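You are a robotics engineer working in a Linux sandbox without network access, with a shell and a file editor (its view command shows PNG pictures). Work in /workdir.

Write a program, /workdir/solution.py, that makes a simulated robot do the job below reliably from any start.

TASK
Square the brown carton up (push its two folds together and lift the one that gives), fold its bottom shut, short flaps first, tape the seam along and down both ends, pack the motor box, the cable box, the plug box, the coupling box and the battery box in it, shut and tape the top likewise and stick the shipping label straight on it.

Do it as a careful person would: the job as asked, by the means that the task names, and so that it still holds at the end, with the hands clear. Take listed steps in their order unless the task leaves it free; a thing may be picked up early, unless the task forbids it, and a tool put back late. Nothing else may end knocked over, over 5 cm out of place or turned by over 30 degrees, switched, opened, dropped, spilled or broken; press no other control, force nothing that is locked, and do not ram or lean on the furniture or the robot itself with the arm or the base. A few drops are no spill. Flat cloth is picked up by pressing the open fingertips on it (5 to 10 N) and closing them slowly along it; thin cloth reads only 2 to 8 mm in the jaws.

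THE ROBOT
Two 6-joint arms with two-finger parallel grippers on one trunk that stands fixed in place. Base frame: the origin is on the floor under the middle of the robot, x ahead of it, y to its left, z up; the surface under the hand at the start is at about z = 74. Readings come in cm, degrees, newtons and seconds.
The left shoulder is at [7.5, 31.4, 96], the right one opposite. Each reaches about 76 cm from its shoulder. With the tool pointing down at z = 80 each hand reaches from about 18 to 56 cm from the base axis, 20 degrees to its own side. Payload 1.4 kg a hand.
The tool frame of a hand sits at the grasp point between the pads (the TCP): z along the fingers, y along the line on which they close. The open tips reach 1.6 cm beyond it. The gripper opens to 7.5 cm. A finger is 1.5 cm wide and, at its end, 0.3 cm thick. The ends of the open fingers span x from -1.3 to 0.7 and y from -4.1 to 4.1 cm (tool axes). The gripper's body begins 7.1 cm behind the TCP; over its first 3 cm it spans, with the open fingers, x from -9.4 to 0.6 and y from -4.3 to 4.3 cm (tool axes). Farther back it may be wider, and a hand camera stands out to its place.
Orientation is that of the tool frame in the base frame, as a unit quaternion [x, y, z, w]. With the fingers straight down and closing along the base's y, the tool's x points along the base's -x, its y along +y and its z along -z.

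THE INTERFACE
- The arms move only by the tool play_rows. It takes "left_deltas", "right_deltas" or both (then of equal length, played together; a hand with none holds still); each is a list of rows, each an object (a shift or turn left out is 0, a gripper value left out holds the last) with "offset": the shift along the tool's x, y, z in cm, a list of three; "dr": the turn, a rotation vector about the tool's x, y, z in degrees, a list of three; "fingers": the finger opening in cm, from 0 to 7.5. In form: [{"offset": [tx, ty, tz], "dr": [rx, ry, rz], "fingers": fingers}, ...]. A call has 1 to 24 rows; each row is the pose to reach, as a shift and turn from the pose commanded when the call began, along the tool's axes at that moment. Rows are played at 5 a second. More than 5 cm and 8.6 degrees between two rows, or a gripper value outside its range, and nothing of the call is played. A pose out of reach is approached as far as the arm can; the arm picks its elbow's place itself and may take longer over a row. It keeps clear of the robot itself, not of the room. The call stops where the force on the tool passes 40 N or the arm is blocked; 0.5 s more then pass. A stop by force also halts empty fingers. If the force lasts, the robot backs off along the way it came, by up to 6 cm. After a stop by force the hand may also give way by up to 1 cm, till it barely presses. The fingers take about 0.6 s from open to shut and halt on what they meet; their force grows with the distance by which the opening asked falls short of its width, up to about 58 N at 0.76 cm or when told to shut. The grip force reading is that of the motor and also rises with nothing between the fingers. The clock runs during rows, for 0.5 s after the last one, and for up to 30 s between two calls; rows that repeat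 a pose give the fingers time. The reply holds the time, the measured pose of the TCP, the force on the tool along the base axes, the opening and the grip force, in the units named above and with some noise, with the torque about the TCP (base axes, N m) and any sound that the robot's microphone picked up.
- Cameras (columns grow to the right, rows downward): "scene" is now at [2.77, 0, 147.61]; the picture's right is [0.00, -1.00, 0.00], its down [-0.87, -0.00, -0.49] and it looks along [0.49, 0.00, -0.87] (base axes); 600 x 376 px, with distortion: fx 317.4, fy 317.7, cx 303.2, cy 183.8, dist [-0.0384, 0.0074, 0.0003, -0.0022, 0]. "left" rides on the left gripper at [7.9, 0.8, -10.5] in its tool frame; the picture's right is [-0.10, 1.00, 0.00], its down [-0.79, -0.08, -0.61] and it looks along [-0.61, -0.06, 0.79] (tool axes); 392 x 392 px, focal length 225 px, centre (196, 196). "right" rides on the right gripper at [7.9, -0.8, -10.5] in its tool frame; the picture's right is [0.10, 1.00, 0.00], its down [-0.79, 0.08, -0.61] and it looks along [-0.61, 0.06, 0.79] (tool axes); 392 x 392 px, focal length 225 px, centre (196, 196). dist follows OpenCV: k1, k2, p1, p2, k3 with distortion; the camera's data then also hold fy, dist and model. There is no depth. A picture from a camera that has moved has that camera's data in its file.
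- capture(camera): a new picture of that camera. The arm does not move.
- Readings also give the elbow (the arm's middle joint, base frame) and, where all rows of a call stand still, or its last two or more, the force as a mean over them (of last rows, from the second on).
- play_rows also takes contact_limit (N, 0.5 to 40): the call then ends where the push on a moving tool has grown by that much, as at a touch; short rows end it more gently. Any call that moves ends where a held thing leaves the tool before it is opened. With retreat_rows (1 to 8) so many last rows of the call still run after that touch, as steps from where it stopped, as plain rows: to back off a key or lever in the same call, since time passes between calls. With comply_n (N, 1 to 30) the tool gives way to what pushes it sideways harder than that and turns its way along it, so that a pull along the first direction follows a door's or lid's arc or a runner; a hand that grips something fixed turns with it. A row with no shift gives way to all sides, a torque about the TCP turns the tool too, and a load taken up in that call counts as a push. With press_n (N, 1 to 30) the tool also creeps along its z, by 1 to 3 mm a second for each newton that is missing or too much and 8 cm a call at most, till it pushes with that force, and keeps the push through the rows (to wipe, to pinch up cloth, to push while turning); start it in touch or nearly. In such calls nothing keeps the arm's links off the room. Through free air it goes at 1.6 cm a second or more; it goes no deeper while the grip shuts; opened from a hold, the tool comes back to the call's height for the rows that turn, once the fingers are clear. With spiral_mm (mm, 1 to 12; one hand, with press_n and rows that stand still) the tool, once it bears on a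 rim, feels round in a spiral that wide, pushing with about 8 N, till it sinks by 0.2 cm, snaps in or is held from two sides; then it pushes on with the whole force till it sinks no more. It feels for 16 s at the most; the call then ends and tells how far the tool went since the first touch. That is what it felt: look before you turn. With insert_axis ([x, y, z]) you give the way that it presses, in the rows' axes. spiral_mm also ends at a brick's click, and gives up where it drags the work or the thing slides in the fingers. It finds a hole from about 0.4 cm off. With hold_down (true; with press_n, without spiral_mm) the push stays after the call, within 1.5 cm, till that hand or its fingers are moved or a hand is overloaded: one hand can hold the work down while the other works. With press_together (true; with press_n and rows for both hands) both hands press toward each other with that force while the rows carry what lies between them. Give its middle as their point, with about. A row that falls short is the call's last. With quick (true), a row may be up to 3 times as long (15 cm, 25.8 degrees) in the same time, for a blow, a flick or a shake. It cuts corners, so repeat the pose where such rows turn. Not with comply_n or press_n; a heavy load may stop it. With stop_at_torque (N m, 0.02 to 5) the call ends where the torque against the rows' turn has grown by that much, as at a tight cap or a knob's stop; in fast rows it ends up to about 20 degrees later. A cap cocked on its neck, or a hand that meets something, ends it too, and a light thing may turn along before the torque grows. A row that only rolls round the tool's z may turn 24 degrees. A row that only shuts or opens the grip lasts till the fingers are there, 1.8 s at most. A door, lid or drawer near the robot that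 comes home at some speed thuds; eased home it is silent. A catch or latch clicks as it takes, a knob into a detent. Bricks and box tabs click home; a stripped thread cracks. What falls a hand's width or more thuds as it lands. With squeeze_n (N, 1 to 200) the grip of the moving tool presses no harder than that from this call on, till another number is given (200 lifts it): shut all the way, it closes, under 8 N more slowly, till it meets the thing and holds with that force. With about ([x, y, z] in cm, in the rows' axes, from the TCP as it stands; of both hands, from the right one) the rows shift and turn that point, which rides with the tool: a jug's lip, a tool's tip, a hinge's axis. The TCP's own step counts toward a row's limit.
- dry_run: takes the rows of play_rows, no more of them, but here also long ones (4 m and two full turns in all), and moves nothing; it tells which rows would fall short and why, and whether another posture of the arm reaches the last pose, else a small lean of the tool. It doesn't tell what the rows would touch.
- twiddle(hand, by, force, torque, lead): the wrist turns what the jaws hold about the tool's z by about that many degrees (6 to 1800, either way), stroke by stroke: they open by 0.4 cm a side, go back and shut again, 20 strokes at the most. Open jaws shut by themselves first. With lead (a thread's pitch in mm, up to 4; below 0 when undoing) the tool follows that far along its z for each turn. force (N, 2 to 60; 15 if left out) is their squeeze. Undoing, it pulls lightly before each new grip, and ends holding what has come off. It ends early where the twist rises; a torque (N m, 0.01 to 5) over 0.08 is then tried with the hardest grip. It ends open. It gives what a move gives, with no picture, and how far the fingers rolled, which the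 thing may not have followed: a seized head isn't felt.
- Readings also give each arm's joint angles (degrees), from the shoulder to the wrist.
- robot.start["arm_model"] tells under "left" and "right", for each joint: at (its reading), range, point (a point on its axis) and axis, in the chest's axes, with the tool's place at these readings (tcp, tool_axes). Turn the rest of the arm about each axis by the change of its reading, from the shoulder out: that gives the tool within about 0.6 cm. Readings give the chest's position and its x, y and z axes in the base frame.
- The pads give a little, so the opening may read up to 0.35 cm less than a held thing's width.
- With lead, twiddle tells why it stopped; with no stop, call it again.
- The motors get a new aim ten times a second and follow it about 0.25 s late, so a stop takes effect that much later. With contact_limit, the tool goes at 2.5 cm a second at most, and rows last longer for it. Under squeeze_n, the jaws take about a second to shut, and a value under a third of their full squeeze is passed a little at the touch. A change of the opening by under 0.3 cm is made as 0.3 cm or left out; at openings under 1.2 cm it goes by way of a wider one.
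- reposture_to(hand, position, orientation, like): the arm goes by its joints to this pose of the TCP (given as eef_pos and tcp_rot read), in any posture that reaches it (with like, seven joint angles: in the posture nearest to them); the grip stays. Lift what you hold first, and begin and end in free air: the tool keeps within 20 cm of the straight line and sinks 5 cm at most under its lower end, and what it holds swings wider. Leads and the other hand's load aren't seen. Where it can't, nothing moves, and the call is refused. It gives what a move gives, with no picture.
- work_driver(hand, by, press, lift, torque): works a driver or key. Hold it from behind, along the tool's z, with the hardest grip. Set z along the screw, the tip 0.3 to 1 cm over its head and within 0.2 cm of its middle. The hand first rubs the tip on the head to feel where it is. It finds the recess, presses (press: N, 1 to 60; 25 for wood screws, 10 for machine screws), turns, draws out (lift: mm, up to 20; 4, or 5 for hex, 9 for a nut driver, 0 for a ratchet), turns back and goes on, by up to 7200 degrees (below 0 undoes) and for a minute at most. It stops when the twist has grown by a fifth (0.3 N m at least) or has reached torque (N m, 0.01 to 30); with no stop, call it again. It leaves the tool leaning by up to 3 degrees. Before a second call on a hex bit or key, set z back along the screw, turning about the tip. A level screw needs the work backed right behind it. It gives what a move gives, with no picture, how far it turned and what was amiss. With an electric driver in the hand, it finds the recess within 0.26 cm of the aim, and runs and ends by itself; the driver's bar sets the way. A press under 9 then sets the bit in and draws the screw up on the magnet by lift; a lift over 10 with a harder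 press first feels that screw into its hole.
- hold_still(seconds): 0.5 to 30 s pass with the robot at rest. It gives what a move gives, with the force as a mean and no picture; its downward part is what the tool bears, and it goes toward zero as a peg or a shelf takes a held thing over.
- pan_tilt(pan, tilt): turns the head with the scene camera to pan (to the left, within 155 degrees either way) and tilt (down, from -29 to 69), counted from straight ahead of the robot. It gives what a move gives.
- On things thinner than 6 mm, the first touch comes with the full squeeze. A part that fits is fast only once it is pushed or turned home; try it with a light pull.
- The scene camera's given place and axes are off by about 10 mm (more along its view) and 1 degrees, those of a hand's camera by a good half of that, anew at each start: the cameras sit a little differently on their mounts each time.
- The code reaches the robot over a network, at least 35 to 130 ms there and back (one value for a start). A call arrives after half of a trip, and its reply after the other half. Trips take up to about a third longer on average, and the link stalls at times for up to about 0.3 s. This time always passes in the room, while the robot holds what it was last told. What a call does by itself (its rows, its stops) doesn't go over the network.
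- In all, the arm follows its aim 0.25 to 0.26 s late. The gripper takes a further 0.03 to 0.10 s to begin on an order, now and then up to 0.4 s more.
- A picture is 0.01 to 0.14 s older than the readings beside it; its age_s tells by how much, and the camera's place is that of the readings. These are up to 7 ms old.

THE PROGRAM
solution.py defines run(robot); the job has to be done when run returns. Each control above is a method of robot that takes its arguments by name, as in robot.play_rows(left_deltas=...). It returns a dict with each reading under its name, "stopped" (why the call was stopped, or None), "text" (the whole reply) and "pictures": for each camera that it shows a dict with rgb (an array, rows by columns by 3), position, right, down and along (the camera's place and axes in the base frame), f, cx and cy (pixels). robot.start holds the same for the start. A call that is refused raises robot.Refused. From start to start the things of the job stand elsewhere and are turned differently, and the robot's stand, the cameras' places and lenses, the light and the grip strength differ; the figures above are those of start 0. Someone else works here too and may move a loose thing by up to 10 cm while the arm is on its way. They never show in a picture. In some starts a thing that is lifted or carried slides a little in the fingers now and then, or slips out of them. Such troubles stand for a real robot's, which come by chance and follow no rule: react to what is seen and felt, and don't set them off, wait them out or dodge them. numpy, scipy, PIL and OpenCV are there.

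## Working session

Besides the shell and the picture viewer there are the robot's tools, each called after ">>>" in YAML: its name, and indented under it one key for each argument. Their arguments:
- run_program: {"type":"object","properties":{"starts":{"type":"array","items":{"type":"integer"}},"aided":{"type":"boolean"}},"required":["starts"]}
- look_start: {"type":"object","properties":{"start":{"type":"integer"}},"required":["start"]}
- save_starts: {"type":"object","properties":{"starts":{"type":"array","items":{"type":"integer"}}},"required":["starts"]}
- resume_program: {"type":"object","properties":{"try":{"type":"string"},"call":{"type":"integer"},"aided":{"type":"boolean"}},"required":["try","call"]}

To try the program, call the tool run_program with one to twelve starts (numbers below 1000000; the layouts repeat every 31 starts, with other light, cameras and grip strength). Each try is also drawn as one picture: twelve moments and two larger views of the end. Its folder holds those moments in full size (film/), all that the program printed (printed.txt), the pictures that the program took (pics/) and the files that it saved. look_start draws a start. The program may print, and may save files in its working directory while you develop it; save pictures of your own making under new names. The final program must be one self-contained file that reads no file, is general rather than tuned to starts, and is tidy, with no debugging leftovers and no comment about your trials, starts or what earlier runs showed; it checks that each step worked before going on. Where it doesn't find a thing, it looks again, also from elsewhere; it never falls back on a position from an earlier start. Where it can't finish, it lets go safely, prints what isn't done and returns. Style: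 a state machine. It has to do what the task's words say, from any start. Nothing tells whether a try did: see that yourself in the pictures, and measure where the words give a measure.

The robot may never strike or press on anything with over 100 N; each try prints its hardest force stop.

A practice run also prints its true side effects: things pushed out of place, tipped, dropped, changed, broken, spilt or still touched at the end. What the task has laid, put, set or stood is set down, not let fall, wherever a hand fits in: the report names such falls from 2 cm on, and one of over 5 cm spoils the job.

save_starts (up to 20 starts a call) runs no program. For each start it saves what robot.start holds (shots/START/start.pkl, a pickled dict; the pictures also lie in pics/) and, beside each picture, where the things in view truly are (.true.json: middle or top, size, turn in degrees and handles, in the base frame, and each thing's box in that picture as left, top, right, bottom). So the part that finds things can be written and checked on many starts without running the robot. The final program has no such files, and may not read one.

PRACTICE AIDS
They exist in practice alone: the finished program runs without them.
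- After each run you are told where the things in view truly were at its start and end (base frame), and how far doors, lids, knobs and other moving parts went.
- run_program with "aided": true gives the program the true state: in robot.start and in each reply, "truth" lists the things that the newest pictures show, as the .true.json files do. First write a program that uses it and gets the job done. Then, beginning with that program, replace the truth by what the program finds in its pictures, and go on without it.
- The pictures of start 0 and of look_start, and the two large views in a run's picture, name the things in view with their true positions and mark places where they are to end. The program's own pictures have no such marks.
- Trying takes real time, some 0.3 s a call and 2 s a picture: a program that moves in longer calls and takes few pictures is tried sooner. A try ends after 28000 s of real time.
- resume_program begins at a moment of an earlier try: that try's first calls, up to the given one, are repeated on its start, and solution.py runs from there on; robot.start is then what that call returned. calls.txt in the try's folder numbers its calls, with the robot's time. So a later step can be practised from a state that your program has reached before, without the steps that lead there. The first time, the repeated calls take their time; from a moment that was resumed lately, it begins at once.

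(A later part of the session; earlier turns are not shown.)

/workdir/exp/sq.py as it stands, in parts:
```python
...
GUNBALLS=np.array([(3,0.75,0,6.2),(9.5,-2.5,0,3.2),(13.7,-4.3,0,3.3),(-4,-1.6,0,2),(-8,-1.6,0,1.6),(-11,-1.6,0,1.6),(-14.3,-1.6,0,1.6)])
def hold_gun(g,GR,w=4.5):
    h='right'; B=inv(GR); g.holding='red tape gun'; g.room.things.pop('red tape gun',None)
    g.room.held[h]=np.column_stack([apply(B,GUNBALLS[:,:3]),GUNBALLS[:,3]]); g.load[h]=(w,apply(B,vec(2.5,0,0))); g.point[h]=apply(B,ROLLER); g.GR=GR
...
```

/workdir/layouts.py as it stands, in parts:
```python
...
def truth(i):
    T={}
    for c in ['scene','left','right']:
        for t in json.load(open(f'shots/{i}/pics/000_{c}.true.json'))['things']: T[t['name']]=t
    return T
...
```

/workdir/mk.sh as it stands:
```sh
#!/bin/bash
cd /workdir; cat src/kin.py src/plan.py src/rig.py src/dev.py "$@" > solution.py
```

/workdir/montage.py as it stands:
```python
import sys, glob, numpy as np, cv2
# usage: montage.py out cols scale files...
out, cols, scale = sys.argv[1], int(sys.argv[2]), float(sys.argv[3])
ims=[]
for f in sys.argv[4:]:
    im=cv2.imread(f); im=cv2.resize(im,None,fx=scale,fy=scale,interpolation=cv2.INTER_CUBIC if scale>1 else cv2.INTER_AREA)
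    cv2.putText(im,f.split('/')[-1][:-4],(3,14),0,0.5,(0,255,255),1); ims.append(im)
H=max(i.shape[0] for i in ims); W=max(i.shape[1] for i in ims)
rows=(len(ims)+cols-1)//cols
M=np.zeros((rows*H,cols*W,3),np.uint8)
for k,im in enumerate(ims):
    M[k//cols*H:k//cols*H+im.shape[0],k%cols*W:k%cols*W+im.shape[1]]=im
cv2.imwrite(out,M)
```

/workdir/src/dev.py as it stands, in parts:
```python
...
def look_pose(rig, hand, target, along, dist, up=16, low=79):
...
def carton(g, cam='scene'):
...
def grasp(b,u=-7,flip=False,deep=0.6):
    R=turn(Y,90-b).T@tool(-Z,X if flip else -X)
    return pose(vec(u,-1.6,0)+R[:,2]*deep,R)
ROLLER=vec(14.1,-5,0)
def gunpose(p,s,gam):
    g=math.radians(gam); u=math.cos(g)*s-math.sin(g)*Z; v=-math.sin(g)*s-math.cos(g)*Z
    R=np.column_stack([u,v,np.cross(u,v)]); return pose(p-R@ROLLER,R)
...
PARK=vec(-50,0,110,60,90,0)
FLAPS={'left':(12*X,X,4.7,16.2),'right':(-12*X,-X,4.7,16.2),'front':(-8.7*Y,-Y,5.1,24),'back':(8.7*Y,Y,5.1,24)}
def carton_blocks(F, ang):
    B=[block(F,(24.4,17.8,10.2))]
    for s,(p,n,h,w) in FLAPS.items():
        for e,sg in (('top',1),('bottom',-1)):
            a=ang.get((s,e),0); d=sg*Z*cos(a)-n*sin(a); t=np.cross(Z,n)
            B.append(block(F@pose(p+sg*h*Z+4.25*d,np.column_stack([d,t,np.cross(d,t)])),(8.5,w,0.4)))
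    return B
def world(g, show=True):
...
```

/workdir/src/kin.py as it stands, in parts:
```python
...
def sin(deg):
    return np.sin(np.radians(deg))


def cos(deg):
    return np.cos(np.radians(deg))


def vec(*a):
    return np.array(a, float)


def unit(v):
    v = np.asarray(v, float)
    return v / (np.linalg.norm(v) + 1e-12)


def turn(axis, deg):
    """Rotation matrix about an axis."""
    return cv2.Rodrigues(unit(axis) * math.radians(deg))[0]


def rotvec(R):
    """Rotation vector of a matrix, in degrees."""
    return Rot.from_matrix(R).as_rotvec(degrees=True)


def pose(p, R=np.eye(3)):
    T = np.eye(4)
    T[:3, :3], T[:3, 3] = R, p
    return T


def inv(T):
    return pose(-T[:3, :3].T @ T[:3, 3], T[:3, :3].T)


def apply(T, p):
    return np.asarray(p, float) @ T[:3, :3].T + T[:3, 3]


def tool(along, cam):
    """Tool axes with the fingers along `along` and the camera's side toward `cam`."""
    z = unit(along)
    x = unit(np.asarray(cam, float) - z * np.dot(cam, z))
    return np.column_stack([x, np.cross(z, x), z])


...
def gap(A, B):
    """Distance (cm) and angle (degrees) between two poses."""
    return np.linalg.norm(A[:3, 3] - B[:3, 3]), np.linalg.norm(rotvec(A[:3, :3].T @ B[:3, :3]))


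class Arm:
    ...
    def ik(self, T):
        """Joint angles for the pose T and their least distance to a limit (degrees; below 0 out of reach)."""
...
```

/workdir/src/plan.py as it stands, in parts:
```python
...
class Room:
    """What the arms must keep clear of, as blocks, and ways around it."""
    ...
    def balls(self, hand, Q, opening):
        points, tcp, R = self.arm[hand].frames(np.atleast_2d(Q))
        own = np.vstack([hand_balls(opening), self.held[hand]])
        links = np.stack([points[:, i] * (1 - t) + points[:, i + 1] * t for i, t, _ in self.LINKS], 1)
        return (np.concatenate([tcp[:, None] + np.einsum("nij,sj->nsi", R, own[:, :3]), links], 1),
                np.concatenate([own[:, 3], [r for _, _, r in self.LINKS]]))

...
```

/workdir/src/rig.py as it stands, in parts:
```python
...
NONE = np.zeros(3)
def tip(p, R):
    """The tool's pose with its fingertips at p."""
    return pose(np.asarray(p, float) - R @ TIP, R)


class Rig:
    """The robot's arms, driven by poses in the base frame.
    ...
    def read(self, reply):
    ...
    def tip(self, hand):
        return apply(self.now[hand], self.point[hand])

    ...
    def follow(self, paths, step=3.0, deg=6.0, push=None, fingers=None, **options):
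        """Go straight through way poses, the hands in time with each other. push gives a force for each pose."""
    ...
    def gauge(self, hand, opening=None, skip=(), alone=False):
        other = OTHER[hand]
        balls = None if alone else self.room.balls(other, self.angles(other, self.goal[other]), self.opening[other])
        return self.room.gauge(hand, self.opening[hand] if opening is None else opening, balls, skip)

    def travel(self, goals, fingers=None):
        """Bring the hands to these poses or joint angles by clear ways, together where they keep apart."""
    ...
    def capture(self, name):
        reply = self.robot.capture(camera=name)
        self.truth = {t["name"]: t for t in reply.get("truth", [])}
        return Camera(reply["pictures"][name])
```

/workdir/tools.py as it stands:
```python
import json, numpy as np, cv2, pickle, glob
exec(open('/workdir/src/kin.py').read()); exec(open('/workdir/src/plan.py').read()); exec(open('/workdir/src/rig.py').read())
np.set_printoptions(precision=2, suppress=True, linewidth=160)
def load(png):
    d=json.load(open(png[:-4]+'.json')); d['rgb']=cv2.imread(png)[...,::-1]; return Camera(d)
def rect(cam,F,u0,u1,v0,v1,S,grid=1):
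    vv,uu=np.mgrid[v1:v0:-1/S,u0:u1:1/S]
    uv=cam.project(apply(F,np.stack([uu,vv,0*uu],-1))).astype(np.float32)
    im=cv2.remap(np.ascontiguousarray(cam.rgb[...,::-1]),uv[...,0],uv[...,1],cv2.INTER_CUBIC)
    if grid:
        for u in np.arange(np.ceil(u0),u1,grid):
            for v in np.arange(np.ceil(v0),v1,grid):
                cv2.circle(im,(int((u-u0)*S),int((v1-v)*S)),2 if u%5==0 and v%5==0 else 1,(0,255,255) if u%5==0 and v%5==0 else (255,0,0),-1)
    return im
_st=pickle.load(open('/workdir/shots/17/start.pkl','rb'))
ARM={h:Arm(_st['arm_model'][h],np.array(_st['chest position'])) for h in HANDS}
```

View /workdir/runs/035_start48/film/11_150s.png

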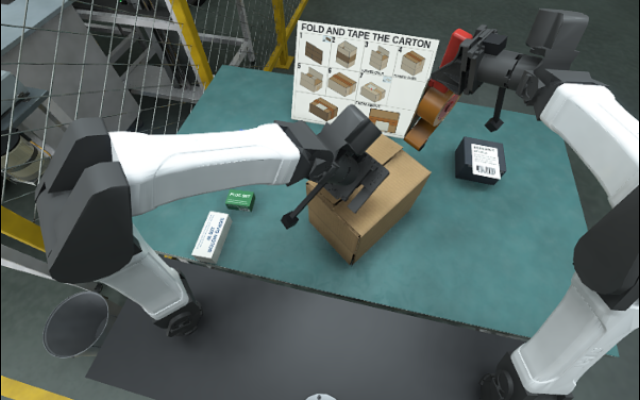

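>>> resume_program:
  try: "runs/035_start48"
  call: 90
  aided: true

```text
start 48: the program ran to its end; ended at 160 s after 13 calls; force stops 0; side effects: pk carton back bottom is still touched; pk carton front bottom is still touched; pk gun is still touched; picture: runs/036_start48/film.png
truly, at the start (base frame, cm): brown carton middle [39.0, 8.5, 74.2], turned -90.0 degrees; motor box middle [26.4, 36.3, 76.1], turned -177.0 degrees; brown carton inside top [34.5, 8.5, 82.8], turned -90.0 degrees; cable box middle [61.4, 12.4, 75.8], turned 146.0 degrees; plug box middle [38.8, 33.5, 75.6], turned -85.0 degrees; coupling box middle [60.5, 40.1, 76.0], turned -95.0 degrees; battery box middle [65.4, 28.4, 75.3], turned -27.0 degrees; shipping label middle [64.5, -33.0, 81.5], turned -90.0 degrees; brown carton back bottom flap middle [29.6, -8.5, 75.2], turned to 0.0 degrees (shut 90.0, open 0.0); brown carton front bottom flap middle [29.6, 8.5, 74.2], turned to 0.0 degrees (shut 90.0, open 0.0); brown carton left bottom flap middle [30.0, 12.0, 74.9], turned to 0.0 degrees (shut 90.0, open 0.0); brown carton back wall middle [39.0, -8.5, 75.2], turned to 178.0 degrees (shut 90.0, open 0.0); brown carton left wall middle [39.0, 12.0, 74.9], turned to 2.0 degrees (shut 90.0, open 0.0); brown carton left top flap middle [48.0, 12.0, 74.9], turned to 0.0 degrees (shut 90.0, open 0.0); brown carton back top flap middle [48.4, -8.5, 75.2], turned to 0.0 degrees (shut 90.0, open 0.0); brown carton front top flap middle [48.4, 8.5, 74.2], turned to 0.0 degrees (shut 90.0, open 0.0)
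truly, at the end (base frame, cm): brown carton middle [37.1, -7.4, 87.9], turned -34.0 degrees; motor box middle [26.4, 36.3, 76.1], turned -177.0 degrees; brown carton inside top [41.9, -0.1, 92.4], turned -34.0 degrees; plug box middle [38.8, 33.5, 75.6], turned -85.0 degrees; coupling box middle [60.5, 40.1, 76.0], turned -95.0 degrees; battery box middle [65.4, 28.4, 75.3], turned -27.0 degrees; shipping label middle [64.5, -33.0, 81.5], turned -90.0 degrees; brown carton left bottom flap middle [35.6, 4.0, 92.2], turned to 92.5 degrees (shut 90.0, open 0.0); brown carton left wall middle [32.2, 6.5, 87.6], turned to 87.8 degrees (shut 90.0, open 0.0); red tape gun middle [50.9, -8.6, 105.8], turned -48.0 degrees; brown carton back bottom flap middle [44.8, 3.1, 93.3], turned to 86.4 degrees (shut 90.0, open 0.0); brown carton front bottom flap middle [39.4, -3.7, 93.0], turned to 90.3 degrees (shut 90.0, open 0.0); brown carton back wall middle [47.4, 6.6, 88.0], turned to 92.2 degrees (shut 90.0, open 0.0); brown carton right bottom flap middle [48.7, -4.6, 92.8], turned to 91.3 degrees (shut 90.0, open 0.0); brown carton left top flap middle [32.4, 6.3, 78.6], turned to -0.0 degrees (shut 90.0, open 0.0); brown carton front top flap middle [37.5, -7.3, 78.6], turned to 3.3 degrees (shut 90.0, open 0.0)
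truly, parts that move: brown carton back bottom flap turns from 90 (shut) to 0 (open) degrees: 0 at the start, -0.7 to 86.4 on the way, 86.4 at the end; brown carton front bottom flap turns from 90 (shut) to 0 (open) degrees: 0 at the start, -1.6 to 90.3 on the way, 90.3 at the end; brown carton left bottom flap turns from 90 (shut) to 0 (open) degrees: 0 at the start, 0 to 92.6 on the way, 92.5 at the end; brown carton back wall turns from 90 (shut) to 0 (open) degrees: 178 at the start, 92.2 to 178 on the way, 92.2 at the end; brown carton left wall turns from 90 (shut) to 0 (open) degrees: 2 at the start, 2 to 87.8 on the way, 87.8 at the end; brown carton left top flap turns from 90 (shut) to 0 (open) degrees: 0 at the start, 0 to 0 on the way, -0 at the end; brown carton back top flap turns from 90 (shut) to 0 (open) degrees: 0 at the start, 0 to 2.7 on the way, 0.6 at the end; brown carton front top flap turns from 90 (shut) to 0 (open) degrees: 0 at the start, -0.6 to 3.3 on the way, 3.3 at the end
     front [37.6, -7.4, 87.6] yaw -34.0 tilt 90; in [42.4, -0.2, 92.1] -34.0; bw=92 lw=88 rw=88 bbf=85 fbf=90 lbf=92 rbf=91 ftf=2 ltf=-0
(-13.5, -4, 92, 5, 0) roller [-11.73   0.11  -4.48] F [-10.64  -5.51  -1.2 ] open 2.19
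   >> {"right joints allow a turn about the tool's z of": [120.0, -110.0]}
     front [37.5, -7.4, 87.6] yaw -34.0 tilt 90; in [42.4, -0.3, 92.1] -34.0; bw=92 lw=88 rw=88 bbf=85 fbf=90 lbf=92 rbf=91 ftf=2 ltf=-0
['motor box', 'cable box', 'plug box', 'shipping label', 'red tape gun']
(-13.5, -1.5, 92, 5, 2) roller [-11.73  -0.21  -1.33] F [-3.59  0.47 -9.2 ] open 2.19
   >> {"right joints allow a turn about the tool's z of": [120.0, -110.0], 'heard': 'rip'}
(-12.3, 1.25, 98, 3, -6) roller [-11.67   0.79  -0.4 ] F [-7.68 -3.99  0.7 ] open 2.19
   >> {"right joints allow a turn about the tool's z of": [130.0, -100.0], 'heard': 'rip'}
     front [37.5, -7.5, 87.6] yaw -34.0 tilt 90; in [42.4, -0.3, 92.1] -34.0; bw=92 lw=88 rw=88 bbf=85 fbf=90 lbf=92 rbf=91 ftf=2 ltf=-0
(-8, 1.25, 102, 3, -8) roller [-11.07   3.65  -3.53] F [-12.63  -6.49  -1.7 ] open 2.19
   >> {"right joints allow a turn about the tool's z of": [140.0, -100.0]}
(-3, 1.25, 102, 3, -8) roller [-9.99  4.24 -2.45] F [-16.41  -6.27  -1.3 ] open 2.2
   >> {"right joints allow a turn about the tool's z of": [130.0, -100.0]}
     front [37.1, -7.4, 87.9] yaw -34.0 tilt 90; in [41.9, -0.1, 92.4] -34.0; bw=92 lw=88 rw=88 bbf=86 fbf=90 lbf=92 rbf=91 ftf=3 ltf=-0
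['motor box', 'plug box', 'coupling box', 'battery box', 'shipping label', 'red tape gun']
```

```bash
cd /workdir && ls runs/036_start48/pics | grep png | tr '\n' ' '; python3 - <<'E'
import cv2,glob,numpy as np
fs=sorted(glob.glob('runs/036_start48/pics/*scene.png'))[1:]
row=[cv2.resize(cv2.imread(f)[40:240,250:480],None,fx=2.2,fy=2.2,interpolation=cv2.INTER_CUBIC) for f in fs]
hs=[cv2.resize(cv2.imread(f),(506,506)) for f in sorted(glob.glob('runs/036_start48/pics/*[t].png'))]
cv2.imwrite('view/a.png',np.vstack([np.hstack(row[:3]),np.hstack(hs[:3])]))
E
```

```text
118_scene.png 121_scene.png 124_scene.png 125_left.png 128_scene.png 129_left.png 130_right.png 
```

View /workdir/view/a.png

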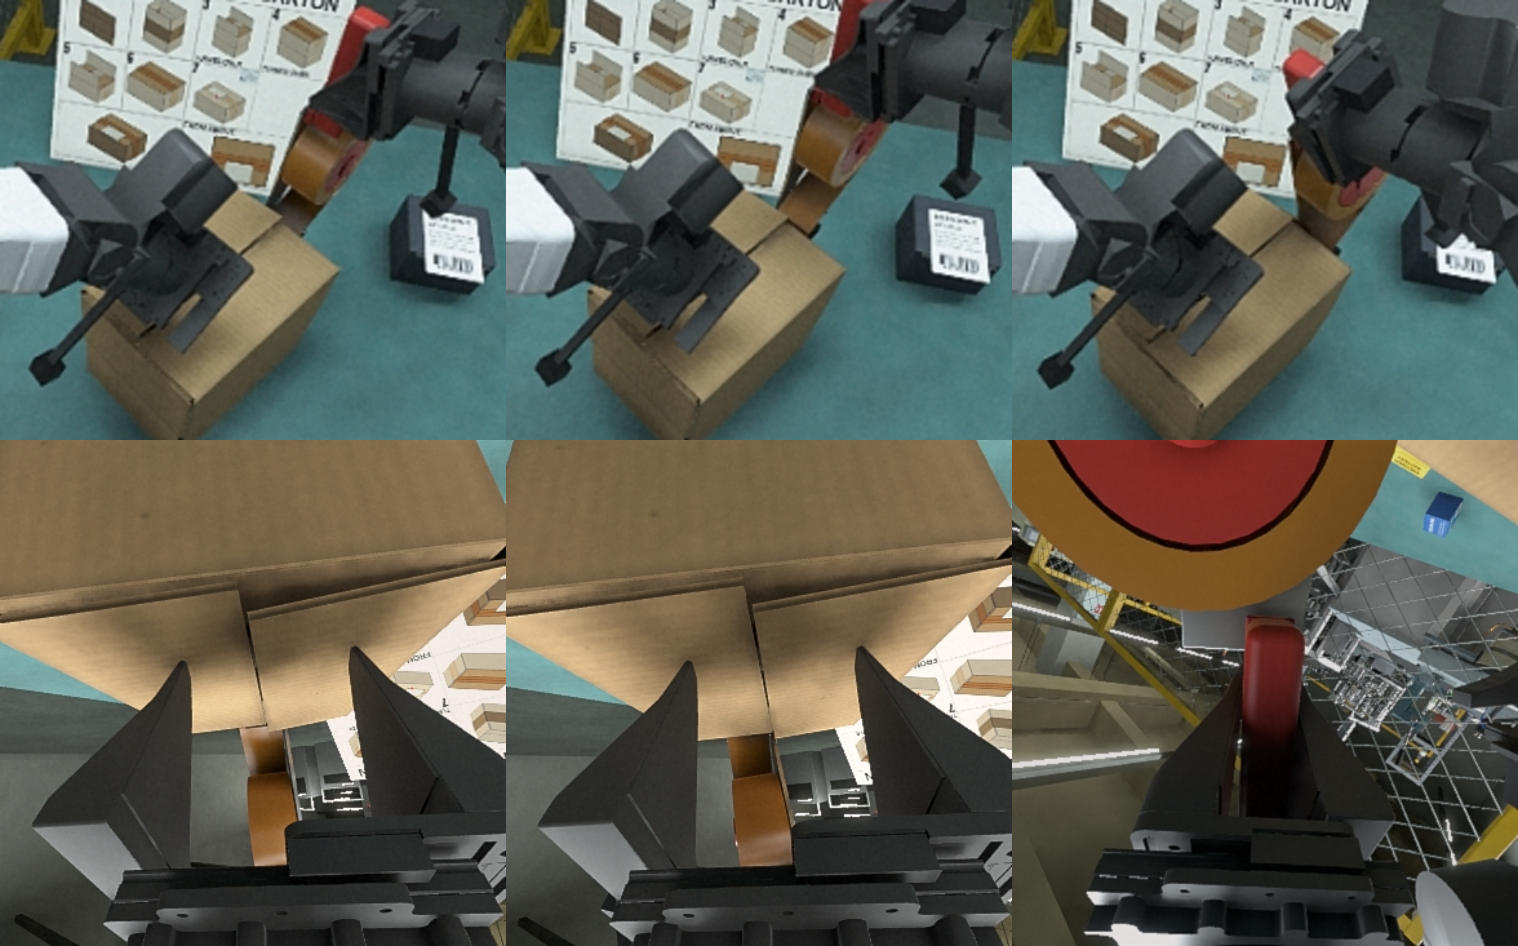

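```bash
cd /workdir
cat >> exp/sq.py <<'E'
def noise(g):
    if 'heard' in g.reply: print('   >>',g.reply['heard'])
def gun_true(g):
    """true gun pose, roll about the handle line from the readings"""
    g.capture('scene'); t=g.truth.get('red tape gun')
    if not t: g.capture('right'); t=g.truth['red tape gun']
    G=g.now['right']@inv(g.GR); c=vec(*t['centre']); d=unit(t['handles'][0]-c); d0=G[:3,:3]@unit(vec(-9.3,-1.7,0))
    w=np.cross(d0,d); return pose(c,turn(w,math.degrees(math.asin(np.linalg.norm(w))))@G[:3,:3])
E
cat > exp/e16.py <<'E'
def run(robot):
    g = Rig(robot)
    F=world(g); c=F[:3,3]; s=-F[:3,0]*np.sign(F[0,0]); h='right'
    top=vec(c[0],c[1],92.9); S=pose(top,np.column_stack([s,np.cross(Z,s),Z]))
    GR=inv(gun_true(g))@g.now[h]; print(gap(GR,g.GR),rotvec(g.GR[:3,:3].T@GR[:3,:3])); hold_gun(g,GR)
    G=lambda ds,dz,gam: gunpose(top+s*ds+Z*dz,s,gam)@g.GR
    def go(*steps):
        g.follow({h:[G(*x[:3]) for x in steps]},step=1,deg=3,push={h:[s*x[3]+Z*x[4] for x in steps]})
        print(steps[-1],'roller',apply(inv(S),g.tip(h)),'true',apply(inv(S)@gun_true(g),ROLLER),'F',g.force[h]@S[:3,:3],g.reply.get('heard'))
    g.follow({'left':[g.goal['left']]},push={'left':-20*Z})
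    go((-15,-4.5,92,0,0));go((-13.6,-4.5,92,0,0),(-13.5,-4.5,92,5,0)); 
    go((-13.5,-1.5,92,5,2)); 
    go((-13.5,0.5,92,5,2)); go((-13.0,1.8,94,4,2)); go((-11.5,1.8,96,2,0),(-11.5,1.25,96,2,-7)); carton(g); g.capture('left')
    go((-8,1.25,100,2,-8)); go((-4,1.25,100,2,-8)); carton(g); g.capture('left'); print([k for k in g.truth if 'carton' not in k])
E
./mk.sh exp/sq.py exp/e16.py
```

```text
(no output)
```

>>> resume_program:
  try: "runs/035_start48"
  call: 90
  aided: true

```text
start 48: the program ran to its end; ended at 163 s after 23 calls; force stops 0; side effects: pk carton back bottom is still touched; pk carton front bottom is still touched; pk gun is still touched; picture: runs/037_start48/film.png
truly, at the start (base frame, cm): brown carton middle [39.0, 8.5, 74.2], turned -90.0 degrees; motor box middle [26.4, 36.3, 76.1], turned -177.0 degrees; brown carton inside top [34.5, 8.5, 82.8], turned -90.0 degrees; cable box middle [61.4, 12.4, 75.8], turned 146.0 degrees; plug box middle [38.8, 33.5, 75.6], turned -85.0 degrees; coupling box middle [60.5, 40.1, 76.0], turned -95.0 degrees; battery box middle [65.4, 28.4, 75.3], turned -27.0 degrees; shipping label middle [64.5, -33.0, 81.5], turned -90.0 degrees; brown carton back bottom flap middle [29.6, -8.5, 75.2], turned to 0.0 degrees (shut 90.0, open 0.0); brown carton front bottom flap middle [29.6, 8.5, 74.2], turned to 0.0 degrees (shut 90.0, open 0.0); brown carton left bottom flap middle [30.0, 12.0, 74.9], turned to 0.0 degrees (shut 90.0, open 0.0); brown carton back wall middle [39.0, -8.5, 75.2], turned to 178.0 degrees (shut 90.0, open 0.0); brown carton left wall middle [39.0, 12.0, 74.9], turned to 2.0 degrees (shut 90.0, open 0.0); brown carton left top flap middle [48.0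, 12.0, 74.9], turned to 0.0 degrees (shut 90.0, open 0.0); brown carton back top flap middle [48.4, -8.5, 75.2], turned to 0.0 degrees (shut 90.0, open 0.0); brown carton front top flap middle [48.4, 8.5, 74.2], turned to 0.0 degrees (shut 90.0, open 0.0)
truly, at the end (base frame, cm): brown carton middle [37.1, -8.1, 87.6], turned -34.0 degrees; motor box middle [26.4, 36.3, 76.1], turned -177.0 degrees; brown carton inside top [42.0, -0.9, 92.1], turned -34.0 degrees; plug box middle [38.8, 33.5, 75.6], turned -85.0 degrees; shipping label middle [64.5, -33.0, 81.5], turned -90.0 degrees; brown carton left bottom flap middle [35.7, 3.2, 92.1], turned to 92.5 degrees (shut 90.0, open 0.0); brown carton left wall middle [32.2, 5.8, 87.6], turned to 87.7 degrees (shut 90.0, open 0.0); red tape gun middle [47.5, -3.4, 108.7], turned -30.0 degrees; brown carton back bottom flap middle [45.0, 2.4, 92.7], turned to 90.3 degrees (shut 90.0, open 0.0); brown carton front bottom flap middle [39.6, -4.5, 92.6], turned to 90.3 degrees (shut 90.0, open 0.0); brown carton back wall middle [47.4, 5.9, 87.6], turned to 92.3 degrees (shut 90.0, open 0.0); brown carton left top flap middle [32.2, 5.8, 78.6], turned to -0.0 degrees (shut 90.0, open 0.0); brown carton front top flap middle [37.4, -7.6, 78.2], turned to 6.8 degrees (shut 90.0, open 0.0); brown carton right wall middle [52.4, -7.9, 87.6], turned to 87.7 degrees (shut 90.0, open 0.0)
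truly, parts that move: brown carton back bottom flap turns from 90 (shut) to 0 (open) degrees: 0 at the start, 0 to 90.3 on the way, 90.3 at the end; brown carton front bottom flap turns from 90 (shut) to 0 (open) degrees: 0 at the start, 0 to 90.3 on the way, 90.3 at the end; brown carton left bottom flap turns from 90 (shut) to 0 (open) degrees: 0 at the start, 0 to 92.5 on the way, 92.5 at the end; brown carton back wall turns from 90 (shut) to 0 (open) degrees: 178 at the start, 92.3 to 178 on the way, 92.3 at the end; brown carton left wall turns from 90 (shut) to 0 (open) degrees: 2 at the start, 2 to 87.7 on the way, 87.7 at the end; brown carton left top flap turns from 90 (shut) to 0 (open) degrees: 0 at the start, 0 to 0 on the way, -0 at the end; brown carton back top flap turns from 90 (shut) to 0 (open) degrees: 0 at the start, 0 to 0.6 on the way, 0.6 at the end; brown carton front top flap turns from 90 (shut) to 0 (open) degrees: 0 at the start, 0 to 6.8 on the way, 6.8 at the end
     front [37.6, -7.4, 87.6] yaw -34.0 tilt 90; in [42.4, -0.2, 92.1] -34.0; lw=88 rw=88 bbf=85 fbf=90 lbf=92 rbf=91 ftf=2 ltf=-0 rtf=-0
(np.float64(0.046988288383460634), np.float64(5.022765421791605)) [-0.75  2.28  4.41]
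(-15, -4.5, 92, 0, 0) roller [-15.37  -0.28  -4.83] true [-15.44  -0.16  -4.89] F [-8.1  -6.94 -1.8 ] None
(-13.5, -4.5, 92, 5, 0) roller [-13.06  -0.01  -4.82] true [-13.75   0.05  -4.99] F [-12.57  -6.58  -1.8 ] rip
(-13.5, -1.5, 92, 5, 2) roller [-13.07  -0.43  -1.65] true [-13.63  -0.33  -1.76] F [-2.71  2.39 -8.1 ] rip
(-13.5, 0.5, 92, 5, 2) roller [-12.39  -0.88   1.43] true [-12.78  -1.07   1.49] F [ 2.44  4.43 -8.5 ] None
(-13.0, 1.8, 94, 4, 2) roller [-7.62 -0.15  2.36] true [-7.8  -0.42  2.14] F [-0.25  0.55 -8.3 ] None
(-11.5, 1.25, 96, 2, -7) roller [-8.58  0.33  1.02] true [-8.67 -0.    1.19] F [-4.71 -3.92  6.6 ] rip
     front [37.2, -7.9, 87.6] yaw -34.0 tilt 90; in [42.1, -0.7, 92.1] -34.0; lw=88 rw=88 bbf=90 fbf=90 lbf=92 rbf=91 ftf=6 ltf=-0 rtf=-0
(-8, 1.25, 100, 2, -8) roller [-6.2   0.17  0.91] true [-6.35  0.07  1.13] F [-4.88 -4.03  7.4 ] rip
(-4, 1.25, 100, 2, -8) roller [-2.52  0.07  0.91] true [-2.73 -0.25  1.12] F [-4.31 -2.55  7.  ] rip
     front [37.1, -8.1, 87.6] yaw -34.0 tilt 90; in [42.0, -0.9, 92.1] -34.0; bw=92 lw=88 rw=88 bbf=90 fbf=90 lbf=92 ftf=7 ltf=-0
['motor box', 'plug box', 'shipping label', 'red tape gun']
```

```bash
cd /workdir && cat > lastpics.py <<'E'
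import cv2,glob,numpy as np,sys
d=sys.argv[1]; items=[]
for a in sys.argv[2:]:
    cam,i=a.split(':'); f=sorted(glob.glob(f'runs/{d}*/pics/*_{cam}.png'))[int(i)]; im=cv2.imread(f)
    im=cv2.resize(im[50:290,190:430],(480,480),interpolation=cv2.INTER_CUBIC) if cam=='scene' else cv2.resize(im,(480,480))
    cv2.putText(im,f.split('/')[-1],(4,16),0,0.5,(0,255,255),1); items.append(im)
while len(items)>3 and len(items)%3: items.append(items[0]*0)
cv2.imwrite('view/a.png',np.vstack([np.hstack(items[k:k+3]) for k in range(0,len(items),3)]))
E
python3 lastpics.py 037 scene:-1 left:-1; tail -5 runs/037_start48/calls.txt
```

```text
109 161.1 s capture
110 162.7 s play_rows
111 162.7 s capture
112 162.8 s capture
113 162.9 s capture
```

View /workdir/view/a.png

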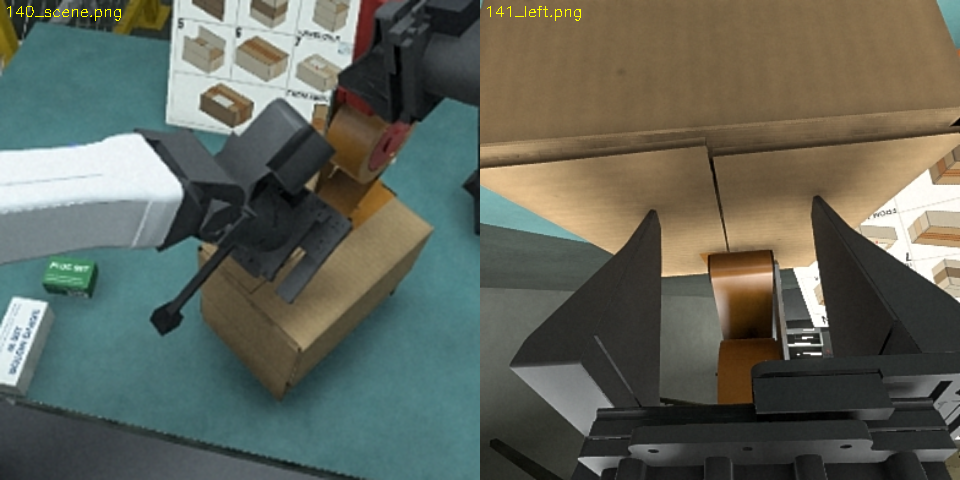

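```bash
cd /workdir && cat > s5.py <<'E'
exec(open('tools.py').read()); exec(open('src/dev.py').read()); exec(open('exp/sq.py').read())
import itertools
room=Room(ARM)
def setup(b):
    G=grasp(b,-5.5,True,1.2); B=inv(G); room.held['right']=np.column_stack([apply(B,GUNBALLS[:,:3]),GUNBALLS[:,3]]); return G
def ev(phi,c,b):
    G=setup(b); s=vec(-sin(phi),cos(phi),0); n=vec(cos(phi),sin(phi),0); out=[]
    for top in (92.9,84.3):
        t=vec(*c,top)
        IK=[ARM['right'].ik(gunpose(t+s*ds+Z*dz,s,gam)@G) for ds,dz,gam in ((-16,-5,92),(-12.5,1.3,96),(-3,1.3,100),(5,1.3,110),(12,1.3,125),(13.4,-3,140),(13.4,-8,140),(14,-8,110))]
        Q=np.array([q for q,_ in IK]); m=min(m for _,m in IK); trunk=room.gauge('right',2.2,skip=('table',))(Q)[:,:-8].min()
        if m<5: return None
        bc,br=room.balls('right',Q[2:],2.2); other=(bc.reshape(1,-1,3),np.tile(br,len(bc)))
        gaps=room.gauge('left',0,other); C=[];D=[]
        for ds,dn,az,a in itertools.product((-8,-3),(0,6),range(-150,31,20),(10,25,40,55)):
            d=vec(cos(az)*sin(a),sin(az)*sin(a),-cos(a)); q,ml=ARM['left'].ik(tip(t+s*ds+n*dn,tool(d,-Z)))
            if ml>12: C.append(q); D.append((ds,dn,az,a,round(ml)))
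        k=gaps(np.array(C))[...,-1].min(1); i=k.argmax()
        out.append((round(m),round(trunk),round(k[i],1),D[i]))
    return out
for phi,c in ((15,(48,-4)),(15,(46,-12)),(30,(48,-8)),(45,(48,0)),(45,(48,-8)),(57,(43,0)),(57,(46,-5)),(57,(42,-8)),(70,(40,-4)),(70,(40,-10))):
    for b in (75,90): print(phi,c,b,ev(phi,c,b))
E
python3 s5.py
```

```text
15 (48, -4) 75 None
15 (48, -4) 90 [(34, 12, np.float64(-6.0), (-3, 6, -70, 55, 44)), (27, 5, np.float64(-5.5), (-8, 0, -50, 55, 64))]
15 (46, -12) 75 [(25, 11, np.float64(-6.5), (-3, 0, -70, 55, 50)), (25, 7, np.float64(-6.1), (-3, 6, -70, 55, 44))]
15 (46, -12) 90 [(35, 12, np.float64(-5.4), (-8, 0, -50, 55, 37)), (24, 4, np.float64(-6.1), (-3, 6, -70, 55, 44))]
30 (48, -8) 75 [(35, 10, np.float64(-5.6), (-3, 0, -10, 55, 47)), (35, 5, np.float64(-4.2), (-3, 6, -90, 55, 22))]
30 (48, -8) 90 [(35, 11, np.float64(-4.4), (-3, 6, -70, 55, 39)), (19, 2, np.float64(-3.7), (-3, 6, -90, 55, 22))]
45 (48, 0) 75 [(44, 8, np.float64(-2.5), (-3, 6, -70, 55, 49)), (43, 2, np.float64(-3.0), (-3, 6, -90, 55, 37))]
45 (48, 0) 90 [(34, 7, np.float64(-2.5), (-3, 6, -70, 55, 49)), (18, 2, np.float64(-3.0), (-3, 6, -90, 55, 37))]
45 (48, -8) 75 [(45, 6, np.float64(-2.2), (-3, 6, -70, 55, 44)), (32, 2, np.float64(-0.5), (-3, 6, -90, 55, 28))]
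45 (48, -8) 90 [(27, 7, np.float64(-2.2), (-3, 6, -70, 55, 44)), (6, 2, np.float64(-0.5), (-3, 6, -90, 55, 28))]
57 (43, 0) 75 [(44, -1, np.float64(0.7), (-8, 6, -90, 55, 32)), (32, -3, np.float64(2.1), (-3, 6, -110, 55, 17))]
57 (43, 0) 90 [(27, 0, np.float64(0.7), (-8, 6, -90, 55, 32)), (5, -1, np.float64(2.1), (-3, 6, -110, 55, 17))]
57 (46, -5) 75 [(38, 2, np.float64(0.5), (-3, 6, -90, 55, 36)), (25, 0, np.float64(0.7), (-8, 6, -90, 55, 20))]
57 (46, -5) 90 None
57 (42, -8) 75 [(32, -2, np.float64(0.7), (-8, 6, -90, 55, 24)), (22, -3, np.float64(2.1), (-3, 6, -110, 55, 23))]
57 (42, -8) 90 None
70 (40, -4) 75 [(23, -5, np.float64(2.2), (-3, 6, -110, 55, 15)), (15, -5, np.float64(2.2), (-3, 6, -110, 55, 32))]
70 (40, -4) 90 None
70 (40, -10) 75 None
70 (40, -10) 90 None
```

```bash
cd /workdir && sed -i 's/room.balls(.right.,Q\[2:\],2.2)/room.balls("right",Q[4:],2.2)/; s/round(k\[i\],1)/round(float(k[i]),1)/; s/for b in (75,90)/for b in (75,)/' s5.py && sed -i 's/trunk=room.gauge(.right.,2.2,skip=(.table.,))(Q)\[:,:-8\].min()/trunk=room.gauge("right",2.2,skip=("table",))(Q)[:,:-8].min((0,1))/; s/round(trunk)/trunk.round().astype(int).tolist()/' s5.py && python3 s5.py
cat > exp/e17.py <<'E'
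def run(robot):
    g = Rig(robot); h='right'
    F=world(g); c=F[:3,3]; s=-F[:3,0]*np.sign(F[0,0])
    top=vec(c[0],c[1],92.9); S=pose(top,np.column_stack([s,np.cross(Z,s),Z]))
    G=lambda ds,dz,gam: gunpose(top+s*ds+Z*dz,s,gam)@g.GR
    def go(*steps):
        g.follow({h:[G(*x[:3]) for x in steps]},step=1,deg=3,push={h:[s*x[3]+Z*x[4] for x in steps]})
        print(steps[-1],'roller',apply(inv(S),g.tip(h)),'true',apply(inv(S)@gun_true(g),ROLLER),'F',g.force[h]@S[:3,:3],g.reply.get('heard'))
    T=g.goal['left']; g.follow({'left':[T,pose(4*Z+3*s)@T,pose(6*Z+10*s)@T]},step=1,push={'left':NONE}); carton(g)
    g.room.things['carton']=carton_blocks(F,{(k,'bottom'):90 for k in FLAPS})
    g.travel({'left':tip(vec(40,30,105),tool(vec(0,-1,-0.1),-Z)@turn(Y,0))},{'left':7.5}); g.capture('left')
    g.travel({'left':tip(vec(30,25,97),tool(vec(-0.5,-1,-0.8),Z))} if 0 else {'left':PARK}); g.capture('scene')
    go((4,1.25,108,1,-8)); go((10,1.25,120,1,-8)); carton(g)
E
./mk.sh exp/sq.py exp/e17.py; python3 montage.py view/a.png 3 1 runs/005_start1/pics/0{24,26}_right.png runs/005_start1/pics/027_scene.png
```

```text
15 (48, -4) 75 None
15 (46, -12) 75 [(25, [11, 17], -6.5, (-3, 0, -70, 55, 50)), (25, [7, 17], -6.1, (-3, 6, -70, 55, 44))]
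30 (48, -8) 75 [(35, [10, 12], -5.6, (-3, 0, -10, 55, 47)), (35, [5, 12], -4.2, (-3, 6, -90, 55, 22))]
45 (48, 0) 75 [(44, [8, 8], -2.5, (-3, 6, -70, 55, 49)), (43, [2, 8], -3.0, (-3, 6, -90, 55, 37))]
45 (48, -8) 75 [(45, [8, 6], -1.8, (-3, 6, -70, 55, 44)), (32, [2, 6], 0.5, (-3, 6, -90, 55, 28))]
57 (43, 0) 75 [(44, [6, -1], 2.5, (-8, 6, -90, 55, 32)), (32, [-3, -1], 3.3, (-3, 6, -90, 55, 37))]
57 (46, -5) 75 [(38, [6, 2], 4.4, (-3, 6, -90, 55, 36)), (25, [0, 2], 4.9, (-3, 6, -90, 55, 39))]
57 (42, -8) 75 [(32, [6, -2], 6.3, (-3, 6, -90, 55, 42)), (22, [-3, -2], 7.6, (-3, 6, -110, 55, 23))]
70 (40, -4) 75 [(23, [4, -5], 9.3, (-8, 6, -90, 55, 39)), (15, [-3, -5], 11.1, (-8, 6, -90, 55, 39))]
70 (40, -10) 75 None
```

```bash
cd /workdir && cat > /tmp/a.py <<'E'
exec(open('tools.py').read()); exec(open('src/dev.py').read())
class G: arm=ARM
for tgt,al,d in (((8,0,95),(-0.5,-1,-0.3),50),((8,0,95),(-0.3,-1,-0.2),50),((8,0,95),(-0.3,-1,-0.5),55),((8,0,95),(-0.7,-1,-0.4),55)):
    r=look_pose(G,'left',vec(*tgt),vec(*al),d); print(r and (r[0],r[1][:3,3]))
E
python3 /tmp/a.py
```

```text
None
None
None
None
```

```bash
cd /workdir && cat > exp/e17.py <<'E'
def run(robot):
    g = Rig(robot); h='right'
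    F=world(g); c=F[:3,3]; s=-F[:3,0]*np.sign(F[0,0]); n=np.cross(s,Z)
    top=vec(c[0],c[1],92.9); S=pose(top,np.column_stack([s,np.cross(Z,s),Z]))
    G=lambda ds,dz,gam: gunpose(top+s*ds+Z*dz,s,gam)@g.GR
    def go(*steps):
        g.follow({h:[G(*x[:3]) for x in steps]},step=1,deg=3,push={h:[s*x[3]+Z*x[4] for x in steps]}); hd=g.reply.get('heard')
        print(steps[-1],'roller',apply(inv(S),g.tip(h)),'true',apply(inv(S)@gun_true(g),ROLLER),'F',g.force[h]@S[:3,:3],hd)
    T=g.goal['left']; g.follow({'left':[T,pose(4*Z+3*s)@T,pose(6*Z+10*s)@T]},step=1,push={'left':NONE}); carton(g)
    g.room.things['carton']=carton_blocks(F,{(k,'bottom'):90 for k in FLAPS})
    g.travel({'left':PARK}); g.capture('scene')
    go((4,1.25,105,0.5,-8)); go((10,1.25,112,0,-8)); carton(g)
    L=lambda z: tip(top-7*s+5*n+Z*z,tool(vec(0,-sin(55),-cos(55)),-Z))
    g.travel({'left':L(4)},{'left':0}); g.follow({'left':[L(0.2),L(0)]},step=1,push={'left':[NONE,-10*Z]}); g.capture('left')
    go((12.3,1.25,120,0,-5),(13.3,0.6,125,0,-3),(13.5,-1,132,-1,-2)); go((13.5,-4,140,-3,-2)); go((13.5,-7.5,140,-3,-2)); carton(g); g.capture('left')
    for gam in (130,120,110,100): go((13.7,-7.5,gam,0,-2))
    carton(g)
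E
./mk.sh exp/sq.py exp/e17.py
```

```text
(no output)
```

>>> resume_program:
  try: "runs/037_start48"
  call: 110
  aided: true

```text
start 48: the program ran to its end; ended at 198 s after 31 calls; force stops 0; side effects: pk carton back bottom is still touched; pk gun is still touched; picture: runs/038_start48/film.png
truly, at the start (base frame, cm): brown carton middle [39.0, 8.5, 74.2], turned -90.0 degrees; motor box middle [26.4, 36.3, 76.1], turned -177.0 degrees; brown carton inside top [34.5, 8.5, 82.8], turned -90.0 degrees; cable box middle [61.4, 12.4, 75.8], turned 146.0 degrees; plug box middle [38.8, 33.5, 75.6], turned -85.0 degrees; coupling box middle [60.5, 40.1, 76.0], turned -95.0 degrees; battery box middle [65.4, 28.4, 75.3], turned -27.0 degrees; shipping label middle [64.5, -33.0, 81.5], turned -90.0 degrees; brown carton back bottom flap middle [29.6, -8.5, 75.2], turned to 0.0 degrees (shut 90.0, open 0.0); brown carton front bottom flap middle [29.6, 8.5, 74.2], turned to 0.0 degrees (shut 90.0, open 0.0); brown carton left bottom flap middle [30.0, 12.0, 74.9], turned to 0.0 degrees (shut 90.0, open 0.0); brown carton back wall middle [39.0, -8.5, 75.2], turned to 178.0 degrees (shut 90.0, open 0.0); brown carton left wall middle [39.0, 12.0, 74.9], turned to 2.0 degrees (shut 90.0, open 0.0); brown carton left top flap middle [48.0, 12.0, 74.9], turned to 0.0 degrees (shut 90.0, open 0.0); brown carton back top flap middle [48.4, -8.5, 75.2], turned to 0.0 degrees (shut 90.0, open 0.0); brown carton front top flap middle [48.4, 8.5, 74.2], turned to 0.0 degrees (shut 90.0, open 0.0)
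truly, at the end (base frame, cm): brown carton middle [37.6, -7.4, 87.6], turned -34.0 degrees; motor box middle [26.4, 36.3, 76.1], turned -177.0 degrees; cable box middle [61.4, 12.4, 75.8], turned 146.0 degrees; plug box middle [38.8, 33.5, 75.6], turned -85.0 degrees; coupling box middle [60.5, 40.1, 76.0], turned -95.0 degrees; battery box middle [65.4, 28.4, 75.3], turned -27.0 degrees; shipping label middle [64.5, -33.0, 81.5], turned -90.0 degrees; brown carton back bottom flap middle [45.5, 3.0, 92.7], turned to 90.3 degrees (shut 90.0, open 0.0); red tape gun middle [31.2, 8.3, 102.6], turned 12.0 degrees; brown carton back wall middle [47.9, 6.6, 87.6], turned to 92.3 degrees (shut 90.0, open 0.0); brown carton front bottom flap middle [40.0, -3.8, 92.7], turned to 90.3 degrees (shut 90.0, open 0.0); brown carton left bottom flap middle [36.1, 3.9, 92.1], turned to 92.5 degrees (shut 90.0, open 0.0); brown carton left wall middle [32.7, 6.5, 87.6], turned to 87.7 degrees (shut 90.0, open 0.0); brown carton front top flap middle [37.7, -7.3, 78.3], turned to 1.5 degrees (shut 90.0, open 0.0); brown carton left top flap middle [32.7, 6.5, 78.7], turned to -0.0 degrees (shut 90.0, open 0.0); carton leaflet middle [83.9, 8.0, 87.3], turned -90.0 degrees
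truly, parts that move: brown carton back bottom flap turns from 90 (shut) to 0 (open) degrees: 0 at the start, 0 to 90.3 on the way, 90.3 at the end; brown carton front bottom flap turns from 90 (shut) to 0 (open) degrees: 0 at the start, 0 to 90.3 on the way, 90.3 at the end; brown carton left bottom flap turns from 90 (shut) to 0 (open) degrees: 0 at the start, 0 to 92.5 on the way, 92.5 at the end; brown carton back wall turns from 90 (shut) to 0 (open) degrees: 178 at the start, 92.3 to 178 on the way, 92.3 at the end; brown carton left wall turns from 90 (shut) to 0 (open) degrees: 2 at the start, 2 to 87.7 on the way, 87.7 at the end; brown carton left top flap turns from 90 (shut) to 0 (open) degrees: 0 at the start, 0 to 0 on the way, -0 at the end; brown carton back top flap turns from 90 (shut) to 0 (open) degrees: 0 at the start, -4.3 to 0.6 on the way, -4.3 at the end; brown carton front top flap turns from 90 (shut) to 0 (open) degrees: 0 at the start, 0 to 6.8 on the way, 1.5 at the end
     front [37.1, -8.1, 87.6] yaw -34.0 tilt 90; in [42.0, -0.9, 92.1] -34.0; lw=88 rw=88 bbf=90 fbf=90 lbf=92 rbf=91 ftf=7 ltf=-0 rtf=-0
     front [37.4, -7.7, 87.6] yaw -34.0 tilt 90; in [42.3, -0.5, 92.1] -34.0; lw=88 rw=88 bbf=90 fbf=90 lbf=92 rbf=91 ftf=4 ltf=-0
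(4, 1.25, 105, 0.5, -8) roller [4.52 0.2  0.98] true [ 4.43 -0.2   1.2 ] F [-1.79 -4.84  6.  ] rip, rip
(10, 1.25, 112, 0, -8) roller [9.2  0.5  0.96] true [9.18 0.05 1.18] F [-1.2   0.52  6.2 ] rip
     front [37.5, -7.5, 87.6] yaw -34.0 tilt 90; in [42.4, -0.3, 92.1] -34.0; lw=88 rw=88 bbf=90 fbf=90 lbf=92 rbf=91 ltf=-0
(13.5, -1, 132, -1, -2) roller [13.36  0.67 -2.25] true [13.63  0.12 -2.16] F [ 0.44  0.06 -0.1 ] rip
(13.5, -4, 140, -3, -2) roller [13.08  0.58 -5.07] true [13.76  0.09 -5.11] F [ 1.31 -0.32  0.6 ] None
(13.5, -7.5, 140, -3, -2) roller [13.08  0.51 -8.28] true [13.7  -0.05 -8.28] F [ 2.91 -0.2  -0.6 ] None
     front [37.6, -7.4, 87.6] yaw -34.0 tilt 90; in [42.4, -0.2, 92.1] -34.0; bw=92 lw=88 bbf=90 fbf=90 lbf=92 rbf=91 ftf=2
(13.7, -7.5, 130, 0, -2) roller [14.13 -0.17 -8.14] true [14.54 -0.73 -8.23] F [ 2.19 -6.25 -4.7 ] None
(13.7, -7.5, 120, 0, -2) roller [15.51 -0.69 -7.53] true [16.12 -1.24 -7.57] F [ 4.29 -2.77 -2.6 ] None
(13.7, -7.5, 110, 0, -2) roller [16.5  -1.8  -6.29] true [17.17 -2.3  -6.31] F [ 5.38 -3.84 -2.4 ] None
(13.7, -7.5, 100, 0, -2) roller [17.01 -2.41 -4.91] true [17.76 -3.   -4.81] F [ 5.67 -1.23  0.1 ] None
     front [37.6, -7.4, 87.6] yaw -34.0 tilt 90; bw=92 lw=88 bbf=90 fbf=90 lbf=92 ftf=2 ltf=-0
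```

```bash
cd /workdir && ls runs/038_start48/pics | grep png | tr '\n' ' '; python3 lastpics.py 038 scene:2 scene:5 scene:7 scene:9 scene:-1 left:-1
```

```text
141_scene.png 143_scene.png 145_scene.png 147_scene.png 149_scene.png 150_scene.png 154_left.png 157_scene.png 159_scene.png 161_scene.png 162_scene.png 163_left.png 165_scene.png 167_scene.png 169_scene.png 171_scene.png 172_scene.png 
```

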